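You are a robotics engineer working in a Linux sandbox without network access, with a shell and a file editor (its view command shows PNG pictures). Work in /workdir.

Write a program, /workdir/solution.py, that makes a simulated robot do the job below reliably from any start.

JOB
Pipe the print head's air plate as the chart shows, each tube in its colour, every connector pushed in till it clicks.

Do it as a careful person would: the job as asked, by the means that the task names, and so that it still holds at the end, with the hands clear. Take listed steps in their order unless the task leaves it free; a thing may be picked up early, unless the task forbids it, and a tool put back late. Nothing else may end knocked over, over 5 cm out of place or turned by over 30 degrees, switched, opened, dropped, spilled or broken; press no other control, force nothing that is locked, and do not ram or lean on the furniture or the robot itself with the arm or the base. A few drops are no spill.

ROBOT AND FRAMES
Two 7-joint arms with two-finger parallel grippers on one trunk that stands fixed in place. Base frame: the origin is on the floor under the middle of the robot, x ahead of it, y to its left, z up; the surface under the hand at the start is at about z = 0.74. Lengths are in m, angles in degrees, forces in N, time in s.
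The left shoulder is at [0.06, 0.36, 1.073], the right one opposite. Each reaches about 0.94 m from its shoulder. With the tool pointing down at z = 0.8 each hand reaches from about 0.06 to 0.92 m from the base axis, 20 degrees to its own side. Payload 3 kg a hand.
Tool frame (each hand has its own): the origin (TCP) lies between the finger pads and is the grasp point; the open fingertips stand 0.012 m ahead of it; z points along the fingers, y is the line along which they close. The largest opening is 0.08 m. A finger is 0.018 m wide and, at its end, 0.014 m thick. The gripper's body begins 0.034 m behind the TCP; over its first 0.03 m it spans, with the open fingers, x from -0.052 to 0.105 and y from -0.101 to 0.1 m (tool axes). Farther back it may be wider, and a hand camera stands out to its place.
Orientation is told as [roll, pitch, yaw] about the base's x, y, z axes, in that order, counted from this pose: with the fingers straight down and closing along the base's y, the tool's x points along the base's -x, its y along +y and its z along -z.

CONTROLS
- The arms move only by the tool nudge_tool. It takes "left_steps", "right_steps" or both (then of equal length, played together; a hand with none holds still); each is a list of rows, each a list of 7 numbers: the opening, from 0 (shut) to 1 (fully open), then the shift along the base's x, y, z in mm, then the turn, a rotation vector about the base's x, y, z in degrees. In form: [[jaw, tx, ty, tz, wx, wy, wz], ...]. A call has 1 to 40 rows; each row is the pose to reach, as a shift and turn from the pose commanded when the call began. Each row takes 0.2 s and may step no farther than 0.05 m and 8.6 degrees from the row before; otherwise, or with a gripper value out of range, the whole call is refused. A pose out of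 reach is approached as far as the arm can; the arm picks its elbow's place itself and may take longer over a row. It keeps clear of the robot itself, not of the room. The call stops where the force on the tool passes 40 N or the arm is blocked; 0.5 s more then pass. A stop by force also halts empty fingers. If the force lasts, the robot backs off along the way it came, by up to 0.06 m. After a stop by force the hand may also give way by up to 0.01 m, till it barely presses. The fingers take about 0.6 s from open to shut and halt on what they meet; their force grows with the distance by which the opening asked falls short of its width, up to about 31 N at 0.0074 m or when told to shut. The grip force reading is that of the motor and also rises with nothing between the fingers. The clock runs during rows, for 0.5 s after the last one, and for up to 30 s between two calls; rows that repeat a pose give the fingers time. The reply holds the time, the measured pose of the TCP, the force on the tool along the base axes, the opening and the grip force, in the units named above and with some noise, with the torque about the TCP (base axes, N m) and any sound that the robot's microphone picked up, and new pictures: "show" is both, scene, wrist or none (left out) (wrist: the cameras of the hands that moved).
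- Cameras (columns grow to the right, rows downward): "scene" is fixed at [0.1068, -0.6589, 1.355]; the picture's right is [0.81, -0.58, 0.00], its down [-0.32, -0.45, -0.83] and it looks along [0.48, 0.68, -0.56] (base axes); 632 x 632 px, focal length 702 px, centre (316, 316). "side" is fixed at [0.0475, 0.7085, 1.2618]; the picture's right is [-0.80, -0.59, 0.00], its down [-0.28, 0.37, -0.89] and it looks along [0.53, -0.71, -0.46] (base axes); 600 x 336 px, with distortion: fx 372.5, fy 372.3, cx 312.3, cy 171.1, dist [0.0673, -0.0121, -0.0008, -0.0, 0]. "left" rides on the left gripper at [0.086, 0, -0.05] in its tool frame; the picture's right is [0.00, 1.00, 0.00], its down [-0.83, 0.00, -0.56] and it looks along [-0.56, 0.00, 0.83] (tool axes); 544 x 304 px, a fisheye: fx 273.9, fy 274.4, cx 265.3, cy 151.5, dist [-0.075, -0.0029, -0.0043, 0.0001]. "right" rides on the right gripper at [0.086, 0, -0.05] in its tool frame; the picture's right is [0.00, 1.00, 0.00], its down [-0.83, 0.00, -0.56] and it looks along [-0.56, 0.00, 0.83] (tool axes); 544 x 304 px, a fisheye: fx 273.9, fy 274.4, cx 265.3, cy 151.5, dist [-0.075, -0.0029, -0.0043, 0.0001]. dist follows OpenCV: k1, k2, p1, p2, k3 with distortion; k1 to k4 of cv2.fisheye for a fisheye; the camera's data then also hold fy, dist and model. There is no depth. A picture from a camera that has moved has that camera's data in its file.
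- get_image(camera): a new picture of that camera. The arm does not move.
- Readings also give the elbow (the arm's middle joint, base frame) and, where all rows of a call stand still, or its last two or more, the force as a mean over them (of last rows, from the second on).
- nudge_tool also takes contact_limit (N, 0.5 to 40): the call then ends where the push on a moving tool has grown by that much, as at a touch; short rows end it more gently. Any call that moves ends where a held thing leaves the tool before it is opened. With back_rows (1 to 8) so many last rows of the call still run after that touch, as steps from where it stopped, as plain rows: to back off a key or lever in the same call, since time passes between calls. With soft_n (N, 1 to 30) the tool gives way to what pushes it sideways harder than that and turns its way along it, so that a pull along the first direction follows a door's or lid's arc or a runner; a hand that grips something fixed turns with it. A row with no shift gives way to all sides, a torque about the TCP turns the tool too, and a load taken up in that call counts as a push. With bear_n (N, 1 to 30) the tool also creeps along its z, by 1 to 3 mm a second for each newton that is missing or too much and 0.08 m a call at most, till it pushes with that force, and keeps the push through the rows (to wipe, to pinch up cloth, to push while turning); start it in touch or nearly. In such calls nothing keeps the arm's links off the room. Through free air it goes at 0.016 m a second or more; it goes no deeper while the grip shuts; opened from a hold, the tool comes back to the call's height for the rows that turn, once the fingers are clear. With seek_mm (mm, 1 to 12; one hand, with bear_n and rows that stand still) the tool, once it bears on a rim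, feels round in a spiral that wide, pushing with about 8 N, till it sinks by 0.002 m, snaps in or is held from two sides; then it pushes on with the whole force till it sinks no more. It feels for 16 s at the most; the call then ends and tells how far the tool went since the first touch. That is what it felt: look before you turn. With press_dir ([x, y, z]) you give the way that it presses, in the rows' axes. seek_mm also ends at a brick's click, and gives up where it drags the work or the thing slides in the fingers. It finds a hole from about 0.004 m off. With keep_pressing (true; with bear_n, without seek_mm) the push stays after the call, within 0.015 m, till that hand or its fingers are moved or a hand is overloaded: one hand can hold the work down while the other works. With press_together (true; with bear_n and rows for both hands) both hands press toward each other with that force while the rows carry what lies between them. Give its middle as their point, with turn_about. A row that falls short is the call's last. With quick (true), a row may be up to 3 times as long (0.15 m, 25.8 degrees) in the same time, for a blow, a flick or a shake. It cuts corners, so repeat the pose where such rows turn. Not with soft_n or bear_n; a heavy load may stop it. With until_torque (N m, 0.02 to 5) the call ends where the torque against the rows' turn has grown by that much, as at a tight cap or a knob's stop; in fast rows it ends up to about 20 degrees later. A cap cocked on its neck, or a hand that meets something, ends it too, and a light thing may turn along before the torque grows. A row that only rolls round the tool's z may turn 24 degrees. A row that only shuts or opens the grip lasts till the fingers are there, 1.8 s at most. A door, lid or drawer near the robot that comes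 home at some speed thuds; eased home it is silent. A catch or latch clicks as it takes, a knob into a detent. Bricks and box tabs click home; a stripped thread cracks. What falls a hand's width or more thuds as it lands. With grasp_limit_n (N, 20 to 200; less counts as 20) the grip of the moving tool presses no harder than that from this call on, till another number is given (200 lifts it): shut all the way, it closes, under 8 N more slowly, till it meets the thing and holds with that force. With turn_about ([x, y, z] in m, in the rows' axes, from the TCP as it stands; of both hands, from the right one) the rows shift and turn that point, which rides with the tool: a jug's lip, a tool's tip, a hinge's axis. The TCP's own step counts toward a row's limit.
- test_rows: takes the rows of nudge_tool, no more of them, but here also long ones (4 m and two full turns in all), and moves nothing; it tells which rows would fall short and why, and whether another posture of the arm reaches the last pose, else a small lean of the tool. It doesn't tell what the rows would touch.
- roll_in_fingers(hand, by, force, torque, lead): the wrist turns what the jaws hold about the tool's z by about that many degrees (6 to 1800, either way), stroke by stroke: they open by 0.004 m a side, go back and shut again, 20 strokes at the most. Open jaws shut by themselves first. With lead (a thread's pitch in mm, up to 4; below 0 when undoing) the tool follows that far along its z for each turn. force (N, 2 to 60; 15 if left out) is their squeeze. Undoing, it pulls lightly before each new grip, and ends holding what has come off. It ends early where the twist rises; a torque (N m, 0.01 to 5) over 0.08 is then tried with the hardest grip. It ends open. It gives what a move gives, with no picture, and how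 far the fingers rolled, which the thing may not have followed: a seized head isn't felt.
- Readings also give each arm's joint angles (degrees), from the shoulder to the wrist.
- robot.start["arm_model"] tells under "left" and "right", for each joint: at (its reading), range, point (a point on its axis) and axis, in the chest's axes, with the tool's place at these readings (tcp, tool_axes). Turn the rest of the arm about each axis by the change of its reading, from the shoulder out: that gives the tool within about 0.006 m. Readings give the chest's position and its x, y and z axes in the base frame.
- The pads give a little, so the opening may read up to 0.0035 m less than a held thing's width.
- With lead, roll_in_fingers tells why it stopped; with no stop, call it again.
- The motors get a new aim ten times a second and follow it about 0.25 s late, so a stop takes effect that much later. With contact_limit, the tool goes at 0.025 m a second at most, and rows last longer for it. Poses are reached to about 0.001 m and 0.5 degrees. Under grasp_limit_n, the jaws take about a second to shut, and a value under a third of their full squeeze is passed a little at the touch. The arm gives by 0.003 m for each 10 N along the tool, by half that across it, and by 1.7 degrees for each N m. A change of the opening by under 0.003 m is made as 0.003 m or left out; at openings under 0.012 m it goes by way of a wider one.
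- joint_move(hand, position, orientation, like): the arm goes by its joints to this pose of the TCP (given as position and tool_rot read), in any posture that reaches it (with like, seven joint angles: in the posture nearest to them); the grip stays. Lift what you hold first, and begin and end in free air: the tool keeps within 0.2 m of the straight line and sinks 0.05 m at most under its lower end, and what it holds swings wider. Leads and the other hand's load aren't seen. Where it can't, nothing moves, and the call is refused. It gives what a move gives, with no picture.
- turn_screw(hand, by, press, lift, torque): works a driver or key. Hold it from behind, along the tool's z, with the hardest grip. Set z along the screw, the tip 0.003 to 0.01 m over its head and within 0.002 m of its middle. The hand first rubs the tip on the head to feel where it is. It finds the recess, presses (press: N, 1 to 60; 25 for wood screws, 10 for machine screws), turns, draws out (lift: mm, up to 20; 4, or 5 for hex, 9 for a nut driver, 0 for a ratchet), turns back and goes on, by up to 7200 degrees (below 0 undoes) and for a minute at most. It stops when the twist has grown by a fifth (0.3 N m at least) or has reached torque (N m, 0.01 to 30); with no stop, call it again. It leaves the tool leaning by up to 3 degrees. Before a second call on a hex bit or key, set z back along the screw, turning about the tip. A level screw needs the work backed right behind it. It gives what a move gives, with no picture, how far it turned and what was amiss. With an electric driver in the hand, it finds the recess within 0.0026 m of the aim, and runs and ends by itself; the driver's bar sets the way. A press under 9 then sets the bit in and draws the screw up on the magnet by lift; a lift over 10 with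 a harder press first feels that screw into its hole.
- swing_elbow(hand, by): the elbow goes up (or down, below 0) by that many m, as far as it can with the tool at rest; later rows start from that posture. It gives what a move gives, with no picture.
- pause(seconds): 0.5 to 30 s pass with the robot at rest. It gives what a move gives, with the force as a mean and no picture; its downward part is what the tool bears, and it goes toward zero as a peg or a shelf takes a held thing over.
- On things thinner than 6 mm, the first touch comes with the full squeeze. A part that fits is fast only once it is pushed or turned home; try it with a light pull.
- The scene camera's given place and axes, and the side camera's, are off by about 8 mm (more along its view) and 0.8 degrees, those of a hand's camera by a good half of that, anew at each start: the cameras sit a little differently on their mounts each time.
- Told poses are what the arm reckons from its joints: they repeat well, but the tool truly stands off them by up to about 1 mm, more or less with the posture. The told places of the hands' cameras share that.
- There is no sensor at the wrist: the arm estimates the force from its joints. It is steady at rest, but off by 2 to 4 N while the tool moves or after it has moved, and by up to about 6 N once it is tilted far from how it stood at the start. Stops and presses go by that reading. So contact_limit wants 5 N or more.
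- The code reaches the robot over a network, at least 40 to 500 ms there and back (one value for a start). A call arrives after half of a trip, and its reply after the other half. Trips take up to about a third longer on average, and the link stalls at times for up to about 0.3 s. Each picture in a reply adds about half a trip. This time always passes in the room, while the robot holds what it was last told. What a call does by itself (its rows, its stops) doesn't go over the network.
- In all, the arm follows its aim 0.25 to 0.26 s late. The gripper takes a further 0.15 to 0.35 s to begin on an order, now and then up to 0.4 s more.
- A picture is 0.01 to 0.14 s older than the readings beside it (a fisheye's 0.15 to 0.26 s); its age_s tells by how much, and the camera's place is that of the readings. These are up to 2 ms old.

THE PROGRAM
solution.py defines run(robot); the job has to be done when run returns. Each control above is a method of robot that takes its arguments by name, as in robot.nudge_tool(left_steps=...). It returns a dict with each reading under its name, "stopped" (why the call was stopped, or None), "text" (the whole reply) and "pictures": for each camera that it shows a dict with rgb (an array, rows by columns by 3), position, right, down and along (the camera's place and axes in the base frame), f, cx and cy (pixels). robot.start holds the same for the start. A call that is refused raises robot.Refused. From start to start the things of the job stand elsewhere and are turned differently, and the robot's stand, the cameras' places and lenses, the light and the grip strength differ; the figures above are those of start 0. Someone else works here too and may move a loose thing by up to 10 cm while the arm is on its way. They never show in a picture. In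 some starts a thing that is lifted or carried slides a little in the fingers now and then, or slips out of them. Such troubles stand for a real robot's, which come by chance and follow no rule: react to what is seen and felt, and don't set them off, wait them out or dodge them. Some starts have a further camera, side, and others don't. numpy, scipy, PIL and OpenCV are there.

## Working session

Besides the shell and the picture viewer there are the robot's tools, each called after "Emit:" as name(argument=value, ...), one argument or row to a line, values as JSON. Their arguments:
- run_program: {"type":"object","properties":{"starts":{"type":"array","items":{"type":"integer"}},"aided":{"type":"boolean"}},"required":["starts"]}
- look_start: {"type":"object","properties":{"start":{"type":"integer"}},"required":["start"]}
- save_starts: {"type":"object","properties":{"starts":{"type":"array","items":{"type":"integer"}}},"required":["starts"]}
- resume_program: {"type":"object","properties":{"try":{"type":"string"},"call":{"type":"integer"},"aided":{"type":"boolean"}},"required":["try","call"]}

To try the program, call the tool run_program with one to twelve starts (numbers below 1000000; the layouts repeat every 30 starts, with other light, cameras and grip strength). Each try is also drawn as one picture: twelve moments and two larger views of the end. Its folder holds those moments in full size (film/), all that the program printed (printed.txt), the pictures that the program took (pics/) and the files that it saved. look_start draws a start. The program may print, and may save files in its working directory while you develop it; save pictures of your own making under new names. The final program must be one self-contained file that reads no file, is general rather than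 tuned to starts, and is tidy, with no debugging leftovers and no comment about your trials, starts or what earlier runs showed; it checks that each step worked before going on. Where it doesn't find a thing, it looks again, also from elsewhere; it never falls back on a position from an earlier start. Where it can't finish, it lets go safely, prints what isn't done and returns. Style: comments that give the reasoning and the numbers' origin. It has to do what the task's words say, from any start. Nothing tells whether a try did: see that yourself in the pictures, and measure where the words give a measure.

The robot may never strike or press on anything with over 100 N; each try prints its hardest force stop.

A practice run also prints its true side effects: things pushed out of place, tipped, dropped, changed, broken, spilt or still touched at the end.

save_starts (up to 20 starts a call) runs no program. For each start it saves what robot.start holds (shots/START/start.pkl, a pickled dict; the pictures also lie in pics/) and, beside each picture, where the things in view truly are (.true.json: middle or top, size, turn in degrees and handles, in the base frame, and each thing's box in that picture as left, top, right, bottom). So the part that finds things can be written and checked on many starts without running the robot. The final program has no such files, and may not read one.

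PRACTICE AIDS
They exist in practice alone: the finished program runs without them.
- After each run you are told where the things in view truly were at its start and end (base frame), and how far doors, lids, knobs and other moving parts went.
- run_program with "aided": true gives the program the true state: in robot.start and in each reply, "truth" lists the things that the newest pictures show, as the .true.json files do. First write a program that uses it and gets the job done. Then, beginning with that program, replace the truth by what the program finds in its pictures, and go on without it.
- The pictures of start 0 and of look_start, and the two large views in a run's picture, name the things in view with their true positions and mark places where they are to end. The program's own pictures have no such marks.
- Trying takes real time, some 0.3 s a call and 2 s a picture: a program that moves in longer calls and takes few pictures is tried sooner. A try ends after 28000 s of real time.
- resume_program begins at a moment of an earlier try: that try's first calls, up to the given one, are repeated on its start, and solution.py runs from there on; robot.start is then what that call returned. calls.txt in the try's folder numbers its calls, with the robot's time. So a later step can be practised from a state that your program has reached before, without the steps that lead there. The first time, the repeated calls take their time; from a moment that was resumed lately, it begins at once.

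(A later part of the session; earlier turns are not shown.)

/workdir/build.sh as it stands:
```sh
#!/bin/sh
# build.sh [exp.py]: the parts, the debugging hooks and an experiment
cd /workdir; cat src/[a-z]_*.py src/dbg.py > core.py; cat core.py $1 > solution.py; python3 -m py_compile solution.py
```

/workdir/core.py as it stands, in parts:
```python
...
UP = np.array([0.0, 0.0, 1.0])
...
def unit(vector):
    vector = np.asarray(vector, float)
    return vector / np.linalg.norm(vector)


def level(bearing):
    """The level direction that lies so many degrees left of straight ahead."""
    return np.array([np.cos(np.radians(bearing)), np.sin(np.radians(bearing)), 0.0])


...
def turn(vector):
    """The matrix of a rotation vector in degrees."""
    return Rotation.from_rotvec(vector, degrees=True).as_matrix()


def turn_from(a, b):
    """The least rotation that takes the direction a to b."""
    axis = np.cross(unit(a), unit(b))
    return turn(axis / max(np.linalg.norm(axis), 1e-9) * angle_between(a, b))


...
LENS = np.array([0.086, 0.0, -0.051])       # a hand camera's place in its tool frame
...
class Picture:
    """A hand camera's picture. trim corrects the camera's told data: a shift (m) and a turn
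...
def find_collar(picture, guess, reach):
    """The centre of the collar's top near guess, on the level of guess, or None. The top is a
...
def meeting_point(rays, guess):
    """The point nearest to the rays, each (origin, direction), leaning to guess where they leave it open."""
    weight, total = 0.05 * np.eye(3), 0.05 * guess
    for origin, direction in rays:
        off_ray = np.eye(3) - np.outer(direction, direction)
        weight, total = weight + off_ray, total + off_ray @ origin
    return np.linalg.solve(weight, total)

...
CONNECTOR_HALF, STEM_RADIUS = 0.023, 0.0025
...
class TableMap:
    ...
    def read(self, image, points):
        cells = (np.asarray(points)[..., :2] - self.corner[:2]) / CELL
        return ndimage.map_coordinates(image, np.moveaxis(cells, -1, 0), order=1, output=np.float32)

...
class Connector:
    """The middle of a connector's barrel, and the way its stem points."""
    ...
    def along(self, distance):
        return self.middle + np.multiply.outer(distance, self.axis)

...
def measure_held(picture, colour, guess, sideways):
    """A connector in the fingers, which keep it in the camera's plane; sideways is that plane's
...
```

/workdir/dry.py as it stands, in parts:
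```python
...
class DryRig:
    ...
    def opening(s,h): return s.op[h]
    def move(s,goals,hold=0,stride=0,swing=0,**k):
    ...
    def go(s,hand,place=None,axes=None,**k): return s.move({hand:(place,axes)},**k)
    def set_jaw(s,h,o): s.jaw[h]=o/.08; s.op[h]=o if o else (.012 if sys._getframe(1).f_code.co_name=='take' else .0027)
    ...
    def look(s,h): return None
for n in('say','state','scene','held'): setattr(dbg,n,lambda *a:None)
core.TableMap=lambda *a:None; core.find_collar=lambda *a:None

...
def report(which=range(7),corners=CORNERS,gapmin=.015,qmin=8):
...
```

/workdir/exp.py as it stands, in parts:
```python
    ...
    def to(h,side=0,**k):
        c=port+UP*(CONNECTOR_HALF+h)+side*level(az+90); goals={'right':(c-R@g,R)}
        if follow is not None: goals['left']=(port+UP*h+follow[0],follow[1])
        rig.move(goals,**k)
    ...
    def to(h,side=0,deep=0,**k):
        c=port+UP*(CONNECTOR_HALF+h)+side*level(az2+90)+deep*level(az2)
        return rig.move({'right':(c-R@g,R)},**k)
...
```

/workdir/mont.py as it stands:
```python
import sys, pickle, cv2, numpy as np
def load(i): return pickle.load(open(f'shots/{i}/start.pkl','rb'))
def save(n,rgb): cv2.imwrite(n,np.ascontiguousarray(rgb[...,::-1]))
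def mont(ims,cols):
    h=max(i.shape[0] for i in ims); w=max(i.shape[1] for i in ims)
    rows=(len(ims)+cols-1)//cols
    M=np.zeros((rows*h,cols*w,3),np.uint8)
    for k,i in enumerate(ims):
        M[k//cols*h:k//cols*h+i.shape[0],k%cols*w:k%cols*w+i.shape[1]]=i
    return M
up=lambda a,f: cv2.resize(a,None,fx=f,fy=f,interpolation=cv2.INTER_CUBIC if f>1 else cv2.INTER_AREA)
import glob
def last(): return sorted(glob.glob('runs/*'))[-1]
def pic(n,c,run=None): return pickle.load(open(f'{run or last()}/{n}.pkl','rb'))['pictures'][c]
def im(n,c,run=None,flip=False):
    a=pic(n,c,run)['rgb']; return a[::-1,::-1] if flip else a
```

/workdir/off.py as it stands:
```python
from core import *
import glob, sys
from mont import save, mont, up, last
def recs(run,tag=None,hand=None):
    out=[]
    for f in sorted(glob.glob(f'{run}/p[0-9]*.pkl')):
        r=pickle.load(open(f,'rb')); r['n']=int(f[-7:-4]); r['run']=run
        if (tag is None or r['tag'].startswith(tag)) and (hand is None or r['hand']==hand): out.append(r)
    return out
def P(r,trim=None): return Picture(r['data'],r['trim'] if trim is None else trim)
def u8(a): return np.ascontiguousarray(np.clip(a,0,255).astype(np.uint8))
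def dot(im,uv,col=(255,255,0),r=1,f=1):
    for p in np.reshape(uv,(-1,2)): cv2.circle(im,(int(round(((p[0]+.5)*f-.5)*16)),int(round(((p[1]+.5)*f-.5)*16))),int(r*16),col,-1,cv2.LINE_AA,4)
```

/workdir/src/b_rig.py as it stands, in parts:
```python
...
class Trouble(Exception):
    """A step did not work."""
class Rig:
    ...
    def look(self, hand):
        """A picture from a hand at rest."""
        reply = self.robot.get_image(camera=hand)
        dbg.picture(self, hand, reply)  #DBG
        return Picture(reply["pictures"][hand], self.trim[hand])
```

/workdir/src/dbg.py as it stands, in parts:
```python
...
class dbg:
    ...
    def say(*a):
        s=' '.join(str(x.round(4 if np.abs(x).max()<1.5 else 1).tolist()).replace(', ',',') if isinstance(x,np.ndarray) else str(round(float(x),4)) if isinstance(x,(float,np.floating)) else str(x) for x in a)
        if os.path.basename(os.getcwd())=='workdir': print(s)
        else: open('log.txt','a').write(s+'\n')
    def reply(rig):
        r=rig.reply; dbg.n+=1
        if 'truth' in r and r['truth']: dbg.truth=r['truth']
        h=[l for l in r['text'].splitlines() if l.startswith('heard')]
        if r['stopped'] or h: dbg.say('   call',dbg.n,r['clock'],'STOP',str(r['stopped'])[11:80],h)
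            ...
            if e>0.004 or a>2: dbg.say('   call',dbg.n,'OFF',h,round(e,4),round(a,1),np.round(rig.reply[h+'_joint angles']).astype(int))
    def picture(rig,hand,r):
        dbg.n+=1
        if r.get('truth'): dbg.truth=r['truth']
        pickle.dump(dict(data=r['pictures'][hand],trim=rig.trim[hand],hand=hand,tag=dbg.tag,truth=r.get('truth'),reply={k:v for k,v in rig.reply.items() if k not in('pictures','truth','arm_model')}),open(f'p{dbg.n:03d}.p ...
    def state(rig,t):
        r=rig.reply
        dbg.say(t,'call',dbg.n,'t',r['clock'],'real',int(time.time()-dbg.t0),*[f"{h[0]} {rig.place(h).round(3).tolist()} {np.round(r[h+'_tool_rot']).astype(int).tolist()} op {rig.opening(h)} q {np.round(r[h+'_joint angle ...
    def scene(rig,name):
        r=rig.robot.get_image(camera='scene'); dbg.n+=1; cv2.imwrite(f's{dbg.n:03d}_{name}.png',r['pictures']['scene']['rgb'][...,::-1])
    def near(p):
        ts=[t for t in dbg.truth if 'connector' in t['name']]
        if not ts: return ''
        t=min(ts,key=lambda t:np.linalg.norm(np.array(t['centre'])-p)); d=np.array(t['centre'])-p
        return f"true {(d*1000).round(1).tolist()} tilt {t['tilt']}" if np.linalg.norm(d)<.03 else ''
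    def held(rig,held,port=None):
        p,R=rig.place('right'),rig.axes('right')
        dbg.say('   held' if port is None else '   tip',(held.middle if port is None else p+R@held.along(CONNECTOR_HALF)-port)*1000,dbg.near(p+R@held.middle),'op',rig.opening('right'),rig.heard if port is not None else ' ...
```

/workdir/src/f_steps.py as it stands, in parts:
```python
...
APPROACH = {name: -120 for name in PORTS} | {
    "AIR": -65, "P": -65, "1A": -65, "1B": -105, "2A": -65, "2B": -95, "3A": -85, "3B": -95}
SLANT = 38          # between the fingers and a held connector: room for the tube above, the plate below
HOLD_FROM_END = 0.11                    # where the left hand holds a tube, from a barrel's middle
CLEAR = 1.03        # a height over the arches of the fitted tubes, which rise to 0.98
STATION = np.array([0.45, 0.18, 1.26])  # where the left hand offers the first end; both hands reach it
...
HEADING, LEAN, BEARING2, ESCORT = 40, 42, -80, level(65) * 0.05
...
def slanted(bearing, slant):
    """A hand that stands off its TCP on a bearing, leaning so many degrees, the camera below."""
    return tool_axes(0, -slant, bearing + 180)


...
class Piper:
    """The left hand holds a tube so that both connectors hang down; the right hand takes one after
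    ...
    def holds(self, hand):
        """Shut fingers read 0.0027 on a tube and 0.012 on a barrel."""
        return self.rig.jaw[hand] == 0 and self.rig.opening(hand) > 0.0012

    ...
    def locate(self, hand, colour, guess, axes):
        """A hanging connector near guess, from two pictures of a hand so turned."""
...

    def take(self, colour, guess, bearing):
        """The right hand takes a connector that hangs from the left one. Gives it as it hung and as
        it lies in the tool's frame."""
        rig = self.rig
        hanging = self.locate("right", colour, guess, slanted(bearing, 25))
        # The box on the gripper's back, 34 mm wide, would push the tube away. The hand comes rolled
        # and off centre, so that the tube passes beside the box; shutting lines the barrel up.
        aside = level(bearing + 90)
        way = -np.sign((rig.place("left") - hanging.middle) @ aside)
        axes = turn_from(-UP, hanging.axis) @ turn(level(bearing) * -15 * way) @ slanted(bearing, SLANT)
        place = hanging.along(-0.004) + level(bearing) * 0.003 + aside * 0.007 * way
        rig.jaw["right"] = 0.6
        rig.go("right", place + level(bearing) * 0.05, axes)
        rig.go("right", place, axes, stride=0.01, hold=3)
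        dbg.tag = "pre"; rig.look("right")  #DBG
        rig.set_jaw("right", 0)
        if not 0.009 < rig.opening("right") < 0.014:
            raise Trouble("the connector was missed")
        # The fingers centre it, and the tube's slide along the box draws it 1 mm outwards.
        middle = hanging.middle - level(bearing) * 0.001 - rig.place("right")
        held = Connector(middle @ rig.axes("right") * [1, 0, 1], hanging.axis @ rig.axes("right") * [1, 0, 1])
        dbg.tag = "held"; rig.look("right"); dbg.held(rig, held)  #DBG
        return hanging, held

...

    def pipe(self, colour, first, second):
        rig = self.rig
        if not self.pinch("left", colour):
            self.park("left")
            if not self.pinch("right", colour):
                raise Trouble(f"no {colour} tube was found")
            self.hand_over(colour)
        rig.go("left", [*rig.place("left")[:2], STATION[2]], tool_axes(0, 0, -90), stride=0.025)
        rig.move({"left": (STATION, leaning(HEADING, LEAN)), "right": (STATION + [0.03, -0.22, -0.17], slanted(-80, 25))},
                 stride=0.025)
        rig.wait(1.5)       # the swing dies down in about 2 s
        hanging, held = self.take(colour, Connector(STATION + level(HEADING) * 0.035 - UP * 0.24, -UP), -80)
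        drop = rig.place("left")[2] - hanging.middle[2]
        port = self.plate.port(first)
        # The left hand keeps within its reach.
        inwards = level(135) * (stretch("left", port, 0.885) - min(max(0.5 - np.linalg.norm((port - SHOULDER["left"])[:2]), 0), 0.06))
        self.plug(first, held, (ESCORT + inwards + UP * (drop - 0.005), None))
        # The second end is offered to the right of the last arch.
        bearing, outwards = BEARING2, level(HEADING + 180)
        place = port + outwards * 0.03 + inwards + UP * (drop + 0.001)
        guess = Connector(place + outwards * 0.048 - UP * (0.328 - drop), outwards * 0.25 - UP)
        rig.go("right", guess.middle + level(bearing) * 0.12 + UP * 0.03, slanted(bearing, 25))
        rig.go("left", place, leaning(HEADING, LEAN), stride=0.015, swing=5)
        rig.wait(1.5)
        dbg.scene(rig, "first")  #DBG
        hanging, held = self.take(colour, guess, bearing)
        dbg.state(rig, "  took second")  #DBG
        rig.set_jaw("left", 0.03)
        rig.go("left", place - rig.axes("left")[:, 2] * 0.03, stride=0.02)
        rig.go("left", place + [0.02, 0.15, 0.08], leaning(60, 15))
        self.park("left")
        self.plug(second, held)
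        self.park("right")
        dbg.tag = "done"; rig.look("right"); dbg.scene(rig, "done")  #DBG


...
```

View /workdir/v/a.png

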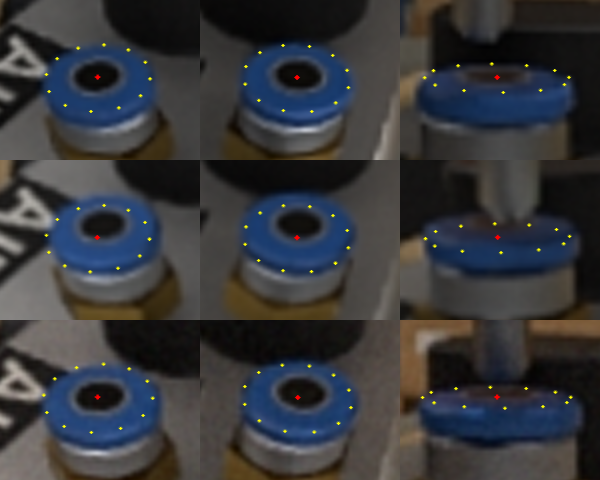

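```bash
cd /workdir && python3 - <<'E'
s=open('src/f_steps.py').read()
a=s.index('    def take(self, colour, guess, bearing):')
b=s.index('    def pipe(self')
new='''    def in_hand(self, colour, held, picture=None):
        """The connector in the right hand, in the tool's frame, measured anew; or None."""
        place, axes = self.rig.place("right"), self.rig.axes("right")
        seen = measure_held(picture or self.rig.look("right"), colour,
                            Connector(place + axes @ held.middle, axes @ held.axis), axes[:, 1])
        return seen and Connector((seen.middle - place) @ axes * [1, 0, 1], held.axis)

    def take(self, colour, guess, bearing, clearance, rise):
        """The right hand takes a connector that hangs from the left one. Gives it as it hung and as
        it lies in the tool's frame."""
        rig = self.rig
        for _ in range(4):
            hanging = self.locate("right", colour, guess, slanted(bearing, 25))
            # The box on the gripper's back, 34 mm wide, would push the tube away. The hand comes rolled
            # and off centre, so that the tube passes beside the box; shutting lines the barrel up.
            aside = level(bearing + 90)
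            way = -np.sign((rig.place("left") - hanging.middle) @ aside)
            axes = turn_from(-UP, hanging.axis) @ turn(level(bearing) * -15 * way) @ slanted(bearing, SLANT)
            place = hanging.along(-GRIP_HEIGHT - rise) + level(bearing) * GRIP_DEPTH + aside * clearance * way
            rig.jaw["right"] = 0.6
            rig.go("right", place + level(bearing) * 0.05, axes)
            rig.go("right", place, axes, stride=0.01, hold=3)
            rig.set_jaw("right", 0)
            dbg.tag = "held"  #DBG
            held = Connector((hanging.middle - place) @ axes * [1, 0, 1], hanging.axis @ axes * [1, 0, 1])
            held = 0.009 < rig.opening("right") < 0.014 and self.in_hand(colour, held)
            dbg.held(rig, held)  #DBG
            if held and 0.003 < held.middle @ held.axis < 0.011:
                return hanging, held
            rise += GRIP_HEIGHT - (held.middle @ held.axis if held else GRIP_HEIGHT - 0.003)
            rig.set_jaw("right", 0.048)
            rig.go("right", place + level(bearing) * 0.05, stride=0.015)
            guess = hanging
        raise Trouble("the connector was missed")

    def plug(self, name, colour, held, escort=None):
        """Plugs the held connector into a port. The left hand keeps the offset escort from the stem."""
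        rig, bearing, port = self.rig, APPROACH[name], self.plate.port(name)
        axes = slanted(bearing, np.degrees(np.arctan2(held.axis[0], held.axis[2])))

        def stem_to(tip, **options):
            goals = {"right": (tip - axes @ held.along(CONNECTOR_HALF), axes)}
            if escort is not None:
                goals["left"] = tip + escort, None
            return rig.move(goals, **options)

        def stem():
            """Where the stem's tip is, from the port."""
            return rig.place("right") + rig.axes("right") @ held.along(CONNECTOR_HALF) - port

        def push():
            # The arm gives 3 mm for each 10 N, so the aim lies that much below the seat.
            rig.go("right", rig.place("right") - UP * (stem()[2] + 0.019), stride=0.0015, contact_limit=30, hold=2)
            dbg.held(rig, held, port)  #DBG

        # The second end stays on a leash of 0.33 m, so it goes no higher than it has to.
        stem_to(port + UP * (0.2 if escort is not None else 0.13), stride=0.025)
        for _ in range(3):
            dbg.tag = "port"  #DBG
            rays = []
            for side in (0.035, -0.035):
                stem_to(port + UP * 0.075 + level(bearing + 90) * side, stride=0.025, hold=2)
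                picture = rig.look("right")
                collar = find_collar(picture, port, 0.006)
                if collar is not None:
                    rays.append((picture.eye, unit(collar - picture.eye)))
            if not self.holds("right"):
                raise Trouble("the connector slipped out")
            dbg.say("  port", name, len(rays), (meeting_point(rays, port) - port) * 1000)  #DBG
            port, held = meeting_point(rays, port), self.in_hand(colour, held, picture) or held
            stem_to(port + UP * 0.075)
            stem_to(port + UP * 0.015, stride=0.015)
            stem_to(port + UP * 0.002, stride=0.004, contact_limit=8, hold=2)
            dbg.tag = "hover"; rig.look("right"); dbg.held(rig, held, port); dbg.state(rig, "  hover")  #DBG
            rig.heard = ""
            if escort is not None:
                rig.go("left", port - UP * 0.005 + escort)
            rig.go("right", hold=4, bear_n=22, seek_mm=4, press_dir=[0, 0, -1])
            dbg.held(rig, held, port)  #DBG
            for again in (False, True, True):
                if "snap" in rig.heard:
                    break
                dbg.tag = "stuck"  #DBG
                held = self.in_hand(colour, held) or held
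                dbg.held(rig, held, port)  #DBG
                # Beside the collar, the stem would be 9.5 mm from its middle.
                if stem()[2] > -0.002 or np.linalg.norm(stem()[:2]) > 0.006:
                    break
                if again:
                    # The port holds the stem, so the fingers can take a new and straight grip.
                    height = stem()[2]
                    rig.set_jaw("right", 0.018)
                    held = Connector(axes.T @ (-UP * GRIP_HEIGHT - level(bearing) * GRIP_DEPTH), held.axis)
                    rig.go("right", port + UP * height - axes @ held.along(CONNECTOR_HALF), axes, stride=0.003, hold=2)
                    rig.set_jaw("right", 0)
                push()
            if "snap" in rig.heard:
                break
            rig.go("right", rig.place("right") + UP * 0.02, stride=0.005)
        else:
            raise Trouble(f"{name} did not click")
        self.seated[name] = port
        rig.set_jaw("right", 0.022)
        rig.go("right", rig.place("right") + level(bearing) * 0.04 + UP * 0.02, stride=0.005, contact_limit=8)
        rig.go("right", rig.place("right") + [0, -0.01, 0.1], slanted(-85, 25), stride=0.02)

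'''
s=s[:a]+new+s[b:]
s=s.replace('HOLD_FROM_END = 0.11 ','GRIP_HEIGHT, GRIP_DEPTH = 0.0065, 0.003\nHOLD_FROM_END = 0.11 ')
s=s.replace('''(STATION + [0.03, -0.22, -0.17], slanted(-80, 25))''','''(STATION + [0.1, -0.2, -0.17], slanted(-60, 25))''')
s=s.replace('''- UP * 0.24, -UP), -80)''','''- UP * 0.233, -UP), -60, 0.007, 0.0)''')
s=s.replace('''self.plug(first, held, (ESCORT + inwards + UP * (drop - 0.005), None))''','''self.plug(first, colour, held, ESCORT + inwards + UP * (drop - 0.005))''')
s=s.replace('self.take(colour, guess, bearing)\n        dbg.state','self.take(colour, guess, bearing, 0.002, 0.003)\n        dbg.state')
s=s.replace('self.plug(second, held)','self.plug(second, colour, held)')
s=s.replace('''        dbg.scene(rig, "first")  #DBG\n''','')
open('src/f_steps.py','w').write(s)
s=open('src/b_rig.py').read()
s=s.replace('''        dbg.picture(self, hand, reply)  #DBG
        return Picture(reply["pictures"][hand], self.trim[hand])''','''        # The camera's told place and the TCP's reading disagree by a millimetre; moves go by the reading.
        data = reply["pictures"][hand] | {"position": self.place(hand) + self.axes(hand) @ LENS}
        dbg.picture(self, hand, reply, data)  #DBG
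        return Picture(data, self.trim[hand])''')
open('src/b_rig.py','w').write(s)
s=open('src/dbg.py').read()
s=s.replace("def picture(rig,hand,r):","def picture(rig,hand,r,data):").replace("data=r['pictures'][hand]","data=data")
a=s.index('    def held(')
s=s[:a]+'''    def held(rig,held,port=None):
        p,R=rig.place('right'),rig.axes('right')
        if not held: return dbg.say('   held none',dbg.n,dbg.near(p),'op',rig.opening('right'))
        dbg.say('   held',dbg.n,np.array([held.middle@held.axis,held.middle@np.cross([0,1,0],held.axis)])*1e3+0.,*([] if port is None else ['tip',(p+R@held.along(CONNECTOR_HALF)-port)*1000,rig.heard[7:]]),dbg.near(p+R@held.middle),'op',rig.opening('right'))
'''
s=s.replace("x.round(4 if np.abs(x).max()<1.5 else 1)","x.round(3 if np.abs(x).max()<1.5 else 1)")
open('src/dbg.py','w').write(s)
s=open('dry.py').read()
s=s.replace("core.TableMap=","core.Piper.in_hand=lambda s,c,h,p=None:Connector(h.axis*.0065,h.axis)\ncore.TableMap=")
open('dry.py','w').write(s)
E
./build.sh; python3 -c "
from dry import *
report((0,1,4,6),gapmin=.012)"
```

```text
  plug:865 gap (9, '0:P', 30, 50) 0:P
  take:782 gap (12, '0:1A', 28, 50) 0:1A 0:2B 0:3A 0:P 1:1A 1:2B 1:3A 1:P 2:1A 2:2B 2:3A 2:P 3:1A 3:2B 3:3A 3:P
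  plug:837 gap (11, '2:2B', 35, 54) 0:3A 2:2B 2:3A
  plug:838 gap (11, '2:2B', 35, 54) 0:3A 2:2B 2:3A
  pipe:888 right q4 (7, '2:P') 2:P
  locate:688 right q4 (1, '2:P') 2:P
  take:781 right q4 (7, '2:P') 2:P
  take:782 right q4 (8, '2:P') 2:P
  plug:817 right q4 (7, '2:2B') 2:2B
  plug:822 right q4 (1, '2:2B') 2:2B
  plug:831 right q4 (5, '2:2B') 2:2B
  plug:865 right q4 (7, '2:2B') 2:2B
```

Emit:
run_program(
  starts=[0,1,2],
  aided=true,
)

```text
start 0: the program crashed; ended at 433 s after 258 calls; force stops 3, the hardest at 64 N; side effects: air pluga is still touched; picture: runs/020_start0/film.png
truly, at the start (base frame, m): black air tube middle [0.392, 0.361, 0.743]; black tube connector middle [0.394, 0.256, 0.746], turned 31.0 degrees; black tube connector middle [0.433, 0.265, 0.746], turned -178.0 degrees; green air tube middle [0.722, 0.356, 0.744]; green tube connector middle [0.756, 0.254, 0.746], turned -155.0 degrees; green tube connector middle [0.781, 0.276, 0.746], turned -157.0 degrees; orange air tube middle [0.682, 0.364, 0.744]; orange tube connector middle [0.658, 0.264, 0.746], turned 174.0 degrees; orange tube connector middle [0.683, 0.261, 0.747], turned -153.0 degrees; green air tube middle [0.362, -0.285, 0.742]; green tube connector middle [0.387, -0.183, 0.746], turned -24.0 degrees; green tube connector middle [0.423, -0.2, 0.746], turned -24.0 degrees; orange air tube middle [0.516, -0.326, 0.743]; orange tube connector middle [0.526, -0.222, 0.746], turned 87.0 degrees; orange tube connector middle [0.564, -0.234, 0.746], turned 2.0 degrees; green air tube middle [0.477, 0.37, 0.743]
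truly, at the end (base frame, m): black air tube middle [0.53, 0.087, 0.896]; black tube connector middle [0.504, 0.146, 0.809], turned 122.0 degrees; black tube connector middle [0.506, 0.075, 0.809], turned 143.0 degrees; green air tube middle [0.674, 0.315, 0.745]; green tube connector middle [0.742, 0.245, 0.747], turned -84.0 degrees; green tube connector middle [0.765, 0.262, 0.747], turned -52.0 degrees; orange air tube middle [0.57, 0.087, 0.899]; orange tube connector middle [0.489, -0.002, 0.825], turned -100.0 degrees; orange tube connector middle [0.657, 0.126, 0.81], turned -104.0 degrees; green air tube middle [0.362, -0.285, 0.742]; green tube connector middle [0.387, -0.183, 0.746], turned -24.0 degrees; green tube connector middle [0.423, -0.2, 0.746], turned -24.0 degrees; orange air tube middle [0.516, -0.326, 0.743]; orange tube connector middle [0.526, -0.222, 0.746], turned 87.0 degrees; orange tube connector middle [0.564, -0.234, 0.746], turned 2.0 degrees; green air tube middle [0.605, 0.079, 0.877]
Traceback (most recent call last):
  File "solution.py", line 909, in run
    piper.pipe(colour, first, second)
    ~~~~~~~~~~^^^^^^^^^^^^^^^^^^^^^^^
  File "solution.py", line 897, in pipe
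    self.plug(second, colour, held)
    ~~~~~~~~~^^^^^^^^^^^^^^^^^^^^^^
  File "solution.py", line 861, in plug
    raise Trouble(f"{name} did not click")
<run_path>.Trouble: 1B did not click

start 1: the program crashed; ended at 267 s after 171 calls; force stops 0; side effects: none; picture: runs/020_start1/film.png
truly, at the start (base frame, m): black air tube middle [0.376, 0.256, 0.743]; black tube connector middle [0.34, 0.158, 0.746], turned 10.0 degrees; black tube connector middle [0.379, 0.152, 0.746], turned 160.0 degrees; green air tube middle [0.658, 0.222, 0.745]; green tube connector middle [0.695, 0.126, 0.746], turned 34.0 degrees; green tube connector middle [0.73, 0.145, 0.746], turned 34.0 degrees; orange air tube middle [0.608, 0.259, 0.743]; orange tube connector middle [0.549, 0.173, 0.746], turned 11.0 degrees; orange tube connector middle [0.586, 0.157, 0.746], turned 24.0 degrees; green air tube middle [0.389, -0.473, 0.743]; green tube connector middle [0.344, -0.378, 0.746], turned 43.0 degrees; green tube connector middle [0.383, -0.368, 0.746], turned -177.0 degrees; orange air tube middle [0.498, -0.482, 0.743]; orange tube connector middle [0.488, -0.377, 0.746], turned 98.0 degrees; orange tube connector middle [0.528, -0.381, 0.746], turned 13.0 degrees; green air tube middle [0.503, 0.249, 0.743]
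truly, at the end (base frame, m): black air tube middle [0.473, -0.049, 0.903]; black tube connector middle [0.456, -0.075, 0.809], turned -38.0 degrees; black tube connector middle [0.454, -0.004, 0.809], turned -51.0 degrees; green air tube middle [0.651, 0.224, 0.745]; green tube connector middle [0.69, 0.131, 0.747], turned -152.0 degrees; green tube connector middle [0.727, 0.147, 0.747], turned 43.0 degrees; orange air tube middle [0.608, 0.259, 0.743]; orange tube connector middle [0.549, 0.173, 0.746], turned -16.0 degrees; orange tube connector middle [0.586, 0.157, 0.747], turned 133.0 degrees; green air tube middle [0.389, -0.473, 0.743]; green tube connector middle [0.344, -0.378, 0.746], turned 43.0 degrees; green tube connector middle [0.383, -0.368, 0.746], turned -177.0 degrees; orange air tube middle [0.498, -0.482, 0.743]; orange tube connector middle [0.488, -0.377, 0.746], turned 98.0 degrees; orange tube connector middle [0.528, -0.381, 0.746], turned 13.0 degrees; green air tube middle [0.551, -0.06, 0.891]
Traceback (most recent call last):
  File "solution.py", line 909, in run
    piper.pipe(colour, first, second)
    ~~~~~~~~~~^^^^^^^^^^^^^^^^^^^^^^^
  File "solution.py", line 869, in pipe
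    if not self.pinch("left", colour):
           ~~~~~~~~~~^^^^^^^^^^^^^^^^
  File "solution.py", line 727, in pinch
    raise Trouble("the tube was not picked up")
<run_path>.Trouble: the tube was not picked up

start 2: the program crashed; ended at 219 s after 132 calls; force stops 6, the hardest at 146 N; side effects: air pluga is still touched; picture: runs/020_start2/film.png
truly, at the start (base frame, m): black air tube middle [0.371, 0.271, 0.743]; black tube connector middle [0.331, 0.174, 0.746], turned 8.0 degrees; black tube connector middle [0.37, 0.166, 0.746], turned 158.0 degrees; green air tube middle [0.663, 0.336, 0.745]; green tube connector middle [0.624, 0.243, 0.746], turned -29.0 degrees; green tube connector middle [0.663, 0.234, 0.747], turned -38.0 degrees; orange air tube middle [0.557, 0.268, 0.743]; orange tube connector middle [0.526, 0.168, 0.746], turned 16.0 degrees; orange tube connector middle [0.566, 0.165, 0.746], turned 12.0 degrees; green air tube middle [0.423, -0.457, 0.743]; green tube connector middle [0.407, -0.354, 0.746], turned 26.0 degrees; green tube connector middle [0.447, -0.355, 0.746], turned 166.0 degrees; orange air tube middle [0.544, -0.439, 0.743]; orange tube connector middle [0.488, -0.35, 0.746], turned 124.0 degrees; orange tube connector middle [0.526, -0.336, 0.746], turned 39.0 degrees; green air tube middle [0.452, 0.302, 0.743]
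truly, at the end (base frame, m): black air tube middle [0.457, 0.014, 0.914]; black tube connector middle [0.449, -0.03, 0.828], turned -82.0 degrees; black tube connector middle [0.454, 0.046, 0.81], turned -50.0 degrees; green air tube middle [0.663, 0.336, 0.745]; green tube connector middle [0.624, 0.243, 0.746], turned -29.0 degrees; green tube connector middle [0.663, 0.234, 0.747], turned -38.0 degrees; orange air tube middle [0.557, 0.268, 0.743]; orange tube connector middle [0.526, 0.168, 0.746], turned 16.0 degrees; orange tube connector middle [0.566, 0.165, 0.746], turned 12.0 degrees; green air tube middle [0.423, -0.457, 0.743]; green tube connector middle [0.407, -0.354, 0.746], turned 26.0 degrees; green tube connector middle [0.447, -0.355, 0.746], turned 166.0 degrees; orange air tube middle [0.544, -0.439, 0.743]; orange tube connector middle [0.488, -0.35, 0.746], turned 124.0 degrees; orange tube connector middle [0.526, -0.336, 0.746], turned 39.0 degrees; green air tube middle [0.452, 0.302, 0.743]
Traceback (most recent call last):
  File "solution.py", line 909, in run
    piper.pipe(colour, first, second)
    ~~~~~~~~~~^^^^^^^^^^^^^^^^^^^^^^^
  File "solution.py", line 897, in pipe
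    self.plug(second, colour, held)
    ~~~~~~~~~^^^^^^^^^^^^^^^^^^^^^^
  File "solution.py", line 861, in plug
    raise Trouble(f"{name} did not click")
<run_path>.Trouble: P did not click
```

```bash
cd /workdir; cat > lg.sh <<'E'
#!/bin/sh
# lg.sh run : the log, shortened
sed -e 's/ STOP row \([0-9]*\) (\(.\)[a-z]* hand): / STOP \2\1 /' -e 's/the force on the tool //' -e 's/it sank and bears again, or is held from two side/sank/' -e 's/changed by as much as was as/contact/' -e 's/ real [0-9]*//' -e 's/ op [0-9.]* q \[[^]]*\]//g' -e 's/ true \[[^]]*\]//' -e 's/heard: //' runs/$1/log.txt | cut -c1-170
E
chmod +x lg.sh; ./lg.sh 020_start2; ./lg.sh 020_start1 | tail -32
```

```text
calibrated 76 0.13 [0.529,-0.068,0.797,-0.065] [1.8,-1.4,1.6,-3.2,-6.3,-8.8] [2.6,2.0,0.3,-6.2,2.4,-2.6]
== AIR call 26 t 47.3 l [0.46,0.361,1.12] [0,0,-90] r [0.46,-0.199,1.12] [0,-10,90]
  pinch left 0.0 [0.351,0.276,0.744] -106.4531
   call 33 58.5 STOP l8 contact []
  pinched call 34 t 60.4 l [0.352,0.277,0.752] [0,0,-106] r [0.46,-0.2,1.12] [0,-10,90]
  locate black off guess [5.3,-4.5,6.3] at [0.482,0.198,1.033] tilt [-2.0,0.1] 0.6509 0.8304 tilt 3
   held 46 [9.9,-5.2] tilt 16 op 0.0117
  port AIR 2 [0.754,-0.801,-0.017]
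   held 55 [10.0,-5.2] tip [0.0,-0.2,2.3]  tilt 2 op 0.0117
  hover call 55 t 93.3 l [0.475,0.091,1.02] [42,0,-140] r [0.457,0.04,0.833] [0,-38,115]
   call 57 99.0 STOP r5 sank ['snap']
   held 57 [10.0,-5.2] tip [-0.7,0.4,-10.5] snap tilt 3 op 0.0117
  locate black off guess [2.8,-2.9,10.3] at [0.397,-0.007,0.934] tilt [-12.1,-2.4] 0.5406 0.6786 tilt 16
   held 71 [7.2,-5.2] tilt 9 op 0.0122
  took second call 71 t 121.3 l [0.43,0.027,1.024] [42,0,-140] r [0.398,-0.01,0.943] [-3,-38,102]
  port P 2 [0.658,-0.759,-0.18]
   held 85 [7.1,-4.5] tip [-0.1,-0.3,2.7] snap tilt 9 op 0.0122
  hover call 85 t 140.8 l [0.46,0.36,1.12] [0,0,-90] r [0.458,-0.03,0.83] [-1,-38,115]
   call 86 146.5 STOP r5 sank []
   held 86 [7.1,-4.5] tip [-0.8,-5.5,-9.3]  tilt 9 op 0.0122
   held 87 [6.8,-4.9] tip [-1.0,-5.2,-8.9]  tilt 9 op 0.0122
   call 88 149.2 STOP r8 changed by as much as was a []
   held 88 [6.8,-4.9] tip [-0.9,-5.0,-9.0]  tilt 8 op 0.0122
   held 89 [6.8,-4.9] tip [-0.9,-5.0,-9.0]  tilt 8 op 0.0122
   call 93 OFF right 0.0092 0 [11,26,22,131,56,35,-134]
   held 93 [6.5,-3.0] tip [0.4,-0.1,-9.8]  tilt 16 op 0.0126
   held 94 [4.8,-0.9] tip [1.3,-2.0,-8.1]  tilt 16 op 0.0126
   call 96 OFF right 0.0072 0.2 [11,26,22,131,57,34,-135]
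   held 98 [6.5,-3.0] tip [-0.1,-0.7,-15.2]  tilt 15 op 0.0129
   call 99 OFF right 0.0055 0 [11,24,22,131,56,36,-133]
  port P 2 [-0.236,0.07,-0.057]
   held 107 [6.5,-3.0] tip [0.1,-0.3,1.9]  tilt 15 op 0.0129
  hover call 107 t 175.3 l [0.46,0.36,1.12] [0,0,-90] r [0.458,-0.028,0.828] [0,-38,115]
   call 108 181.7 STOP r5 passed its limit at 40 N (t []
   held 108 [6.5,-3.0] tip [-2.8,0.9,-14.9]  tilt 18 op 0.0128
   held 109 [6.5,-3.0] tip [-2.8,0.9,-14.9]  tilt 18 op 0.0128
   held 110 [6.5,-3.0] tip [-2.7,1.0,-15.0]  tilt 18 op 0.0128
   held 111 [6.5,-3.0] tip [-2.7,1.0,-15.0]  tilt 18 op 0.0128
   held 115 [6.5,-3.0] tip [-1.2,1.0,-15.0]  tilt 15 op 0.0128
   held 116 [6.5,-3.0] tip [-1.2,1.0,-15.0]  tilt 15 op 0.0128
   call 118 OFF right 0.0072 0.6 [10,28,23,130,55,33,-135]
   held 120 [6.5,-3.0] tip [0.7,-1.0,-22.2]  tilt 16 op 0.0184
   call 121 200.4 STOP r5 passed its limit at 49 N (t []
   call 122 201.4 STOP r2 passed its limit at 53 N (t []
   call 124 202.7 STOP r2 passed its limit at 48 N (t []
  port P 0 [0.0,-0.0,0.0]
   call 126 204.0 STOP r2 passed its limit at 50 N (t []
   call 127 205.2 STOP r3 passed its limit at 146 N ( []
   call 128 OFF right 0.0066 0.4 [9,25,24,132,55,35,-133]
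   held 129 [6.5,-3.0] tip [-1.6,0.4,-4.4]  tilt 23 op 0.0128
  hover call 129 t 207.4 l [0.46,0.36,1.12] [0,0,-90] r [0.456,-0.028,0.822] [0,-38,115]
   held 130 [6.5,-3.0] tip [-8.8,-2.8,-15.1]  tilt 24 op 0.0128
   held 131 [6.5,-3.0] tip [-8.8,-2.8,-15.1]  tilt 24 op 0.0128
   call 132 OFF right 0.0042 0 [8,23,26,133,56,34,-133]
   held 57 [9.5,-4.2] tip [-0.5,0.6,-10.1] snap tilt 1 op 0.0115
  locate black off guess [2.5,-5.2,8.6] at [0.396,-0.06,0.933] tilt [-12.6,-7.9] 0.5077 0.7232 tilt 16
   held 71 [9.4,-3.7] tilt 8 op 0.0119
  took second call 71 t 113.9 l [0.43,-0.024,1.025] [42,0,-140] r [0.397,-0.061,0.943] [-1,-32,102]
  port P 2 [0.539,0.419,0.117]
   held 85 [9.6,-4.1] tip [0.2,-0.2,2.8] snap tilt 3 op 0.0119
  hover call 85 t 130.8 l [0.46,0.36,1.119] [0,0,-90] r [0.458,-0.079,0.832] [0,-38,114]
   call 86 136.3 STOP r5 sank ['snap']
   held 86 [9.6,-4.1] tip [-0.8,2.0,-10.1] snap tilt 1 op 0.0119
== SQUEEGEE DOWN call 94 t 146.0 l [0.46,0.36,1.119] [0,0,-90] r [0.46,-0.2,1.119] [0,-10,90]
  pinch left 0.0 [0.485,0.259,0.744] -113.3531
   call 101 157.3 STOP l8 contact []
  pinched call 102 t 159.1 l [0.485,0.259,0.753] [0,0,-113] r [0.46,-0.199,1.119] [0,-10,90]
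  locate green off guess [4.0,-5.0,6.4] at [0.481,0.197,1.033] tilt [-2.5,0.8] 0.9992 0.8393 
   held 114 [10.4,-4.2]  op 0.0119
  port SQUEEGEE DOWN 2 [0.327,-0.764,0.201]
   held 123 [10.5,-4.2] tip [-0.4,0.4,1.8] snap  op 0.0119
  hover call 123 t 191.0 l [0.628,0.085,1.02] [42,0,-140] r [0.605,0.037,0.832] [0,-38,60]
   call 125 197.1 STOP r5 sank ['snap']
   held 125 [10.5,-4.2] tip [0.1,0.4,-10.5] snap  op 0.0119
  locate green off guess [8.2,-4.8,6.4] at [0.555,-0.014,0.929] tilt [-10.7,-7.7] 0.9992 0.8929 
   held 139 [8.1,-4.5]  op 0.0119
  took second call 139 t 216.6 l [0.583,0.021,1.024] [42,0,-140] r [0.556,-0.017,0.938] [-3,-32,102]
  port 1A 2 [-0.008,0.232,0.065]
   held 153 [8.2,-4.9] tip [0.1,-0.4,2.3] snap  op 0.0119
  hover call 153 t 234.4 l [0.461,0.359,1.12] [0,0,-90] r [0.482,-0.149,0.83] [0,-38,115]
   call 154 239.7 STOP r5 sank ['snap']
   held 154 [8.2,-4.9] tip [-1.0,1.8,-10.0] snap  op 0.0119
== SQUEEGEE UP call 162 t 249.9 l [0.461,0.359,1.119] [0,0,-90] r [0.46,-0.2,1.12] [0,-10,90]
  pinch left 3.0492 [0.585,0.264,0.744] -114.3073
   call 169 261.3 STOP l5 contact []
  pinched call 170 t 262.9 l [0.586,0.264,0.756] [0,0,-115] r [0.46,-0.2,1.12] [0,-10,90]
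```

```bash
cd /workdir && ./lg.sh 020_start0
```

```text
calibrated 74 0.08 [0.58,0.031,0.796,-0.084] [-1.9,3.2,-1.1,-1.7,-6.4,-6.5] [0.5,-3.5,1.2,-3.6,-2.5,-7.7]
== AIR call 26 t 48.5 l [0.46,0.361,1.121] [0,0,-90] r [0.46,-0.2,1.12] [0,-10,90]
  pinch left 0.0 [0.416,0.37,0.744] -79.13
   call 33 59.3 STOP l7 contact []
  pinched call 34 t 61.2 l [0.416,0.37,0.752] [0,0,-79] r [0.46,-0.2,1.12] [0,-10,90]
  locate black off guess [4.0,-6.9,1.6] at [0.481,0.196,1.029] tilt [-0.2,-2.0] 0.61 0.9643 tilt 3
   held 46 [8.1,-4.1] tilt 15 op 0.0122
  port AIR 2 [0.189,-0.122,0.34]
   held 55 [8.0,-4.1] tip [0.2,0.4,2.9]  tilt 1 op 0.0121
  hover call 55 t 94.1 l [0.531,0.187,1.026] [42,0,-140] r [0.506,0.142,0.83] [0,-38,115]
   call 57 100.0 STOP r5 sank ['snap']
   held 57 [8.0,-4.1] tip [-0.7,1.1,-10.3] snap tilt 1 op 0.0121
  locate black off guess [5.5,-2.4,-0.4] at [0.455,0.088,0.932] tilt [-9.3,-10.9] 0.7474 0.9286 tilt 14
   held 71 [8.4,-3.3] tilt 9 op 0.0121
  took second call 71 t 122.5 l [0.486,0.122,1.029] [42,0,-140] r [0.455,0.088,0.942] [-4,-29,104]
  port P 2 [-0.141,-0.007,0.041]
   held 85 [8.3,-3.7] tip [0.856,-0.683,1.146] snap tilt 1 op 0.0121
  hover call 85 t 140.1 l [0.46,0.36,1.12] [0,0,-90] r [0.508,0.071,0.829] [0,-38,115]
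   call 86 145.9 STOP r5 sank ['snap']
   held 86 [8.3,-3.7] tip [-0.2,1.0,-10.1] snap tilt 2 op 0.0121
== SQUEEGEE DOWN call 94 t 157.1 l [0.46,0.36,1.12] [0,0,-90] r [0.459,-0.2,1.121] [0,-10,90]
  pinch left 0.0 [0.458,0.365,0.744] -69.2889
   call 101 168.6 STOP l7 contact []
  pinched call 102 t 170.7 l [0.458,0.365,0.753] [0,0,-69] r [0.459,-0.2,1.12] [0,-10,90]
  locate green off guess [4.7,-3.0,3.7] at [0.482,0.199,1.031] tilt [-2.5,-0.0] 0.9895 0.9375 
   held 114 [9.7,-5.3]  op 0.0119
  port SQUEEGEE DOWN 2 [-0.264,-0.448,0.515]
   held 123 [9.5,-6.0] tip [-0.4,0.2,2.5] snap  op 0.0121
  hover call 123 t 206.1 l [0.679,0.236,1.022] [42,0,-140] r [0.654,0.185,0.832] [0,-38,60]
   call 125 212.0 STOP r5 sank ['snap']
   held 125 [9.5,-6.0] tip [0.2,0.8,-10.3] snap  op 0.0121
  locate green off guess [5.3,-7.9,7.9] at [0.603,0.132,0.934] tilt [-12.4,-8.9] 0.9991 0.9196 
   held 139 [7.8,-3.0]  op 0.0121
  took second call 139 t 234.5 l [0.635,0.17,1.026] [42,0,-140] r [0.604,0.13,0.943] [-1,-32,102]
  port 1A 2 [-0.226,0.155,0.166]
   held 154 [7.8,-3.0] tip [0.3,-0.0,2.6] snap  op 0.0121
  hover call 154 t 256.1 l [0.461,0.359,1.12] [0,0,-90] r [0.532,0.003,0.83] [0,-38,115]
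   call 155 261.6 STOP r5 sank ['snap']
   held 155 [7.8,-3.0] tip [-0.7,1.1,-10.1] snap  op 0.0121
== SQUEEGEE UP call 163 t 273.1 l [0.461,0.359,1.12] [0,0,-90] r [0.46,-0.2,1.121] [0,-10,90]
  pinch left 0.3217 [0.66,0.365,0.744] -84.3407
   call 170 284.8 STOP l8 contact []
  pinched call 171 t 286.6 l [0.661,0.365,0.752] [0,0,-84] r [0.459,-0.2,1.12] [0,-10,90]
  locate orange off guess [6.1,-9.3,-6.4] at [0.483,0.193,1.021] tilt [-2.7,0.1] 0.9967 0.8929 tilt 3
   held 183 [9.5,-6.0] tilt 17 op 0.0117
  port SQUEEGEE UP 2 [-0.291,-0.18,0.154]
   held 192 [9.7,-6.8] tip [-0.1,0.3,1.9] snap tilt 2 op 0.0117
  hover call 192 t 322.4 l [0.678,0.171,1.032] [42,0,-140] r [0.654,0.12,0.831] [0,-38,60]
   call 194 328.2 STOP r5 sank ['snap']
   held 194 [9.7,-6.8] tip [0.5,1.1,-10.1] snap tilt 3 op 0.0117
  locate orange off guess [6.0,-5.4,-0.6] at [0.604,0.07,0.946] tilt [-11.9,-7.4] 1.0 0.9196 tilt 14
   held 208 [7.1,-5.2] tilt 10 op 0.0121
  took second call 208 t 350.2 l [0.634,0.106,1.036] [42,0,-140] r [0.604,0.068,0.955] [-2,-33,102]
  port 1B 2 [-0.229,0.027,0.503]
   held 222 [7.0,-6.4] tip [-0.1,0.2,2.1] snap tilt 5 op 0.0121
  hover call 222 t 369.1 l [0.46,0.359,1.12] [0,0,-90] r [0.492,-0.0,0.829] [0,-38,75]
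   call 223 375.2 STOP r5 sank []
   held 223 [7.0,-6.4] tip [0.4,-4.4,-9.7]  tilt 8 op 0.0122
   held 224 [6.8,-5.2] tip [0.1,-5.5,-9.5]  tilt 8 op 0.0122
   call 225 OFF right 0.0095 0 [-22,56,67,130,67,-20,-127]
   held 225 [6.8,-5.2] tip [0.6,-5.4,-9.4]  tilt 7 op 0.0121
   held 226 [6.8,-5.2] tip [0.6,-5.4,-9.4]  tilt 7 op 0.0121
   call 228 OFF right 0.0092 0.6 [-18,54,64,128,69,-18,-126]
   held 230 [6.5,-3.0] tip [-0.0,0.2,-18.7]  tilt 35 op 0.0161
   held 231 [6.5,-3.0] tip [-0.0,0.2,-18.7]  tilt 35 op 0.0161
   held 235 [6.5,-3.0] tip [0.1,0.1,-18.8]  tilt 38 op 0.0161
   call 236 394.1 STOP r5 passed its limit at 43 N (t []
   call 237 OFF right 0.0092 0.8 [-8,24,48,131,65,8,-105]
  port 1B 2 [0.107,0.113,-0.016]
   held 244 [6.5,-3.0] tip [0.7,0.3,2.7]  tilt 42 op 0.0118
  hover call 244 t 403.5 l [0.46,0.359,1.12] [0,0,-90] r [0.493,0.003,0.829] [0,-38,75]
   call 245 411.1 STOP r5 passed its limit at 64 N (t []
   held 245 [6.5,-3.0] tip [-2.5,-10.1,-20.4]  tilt 43 op 0.0118
   held 246 [6.5,-3.0] tip [-2.5,-10.1,-20.4]  tilt 43 op 0.0118
  port 1B 2 [-0.04,-0.294,0.288]
   held 255 [6.5,-3.0] tip [-0.7,-0.2,2.1]  tilt 42 op 0.0117
  hover call 255 t 422.0 l [0.46,0.358,1.12] [0,0,-90] r [0.492,0.002,0.828] [0,-38,75]
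   call 256 431.1 STOP r5 passed its limit at 43 N (t []
   held 256 [6.5,-3.0] tip [-4.4,-8.6,-19.9]  tilt 43 op 0.0117
   held 257 [6.5,-3.0] tip [-4.4,-8.6,-19.9]  tilt 43 op 0.0117
```

```bash
cd /workdir && ls runs/020_start0/*.png; cat > t21.py <<'E'
from off import *
ims=[]
for f in sorted(glob.glob('runs/020_start0/s*done.png'))[-1:]+sorted(glob.glob('runs/020_start1/s*done.png'))[-1:]:
    ims.append(cv2.imread(f)[130:470,130:600,::-1])
R=recs('runs/020_start1'); 
for r in R[-2:]: ims.append(u8(r['data']['rgb']))
R=recs('runs/020_start0','done')
ims.append(u8(R[-1]['data']['rgb'])[::-1,::-1])
ims.append(u8(recs('runs/020_start0','stuck')[0]['data']['rgb'])[::-1,::-1])
save('v/a.png',mont(ims,2))
E
python3 t21.py
```

```text
runs/020_start0/film.png
runs/020_start0/s094_done.png
runs/020_start0/s163_done.png
```

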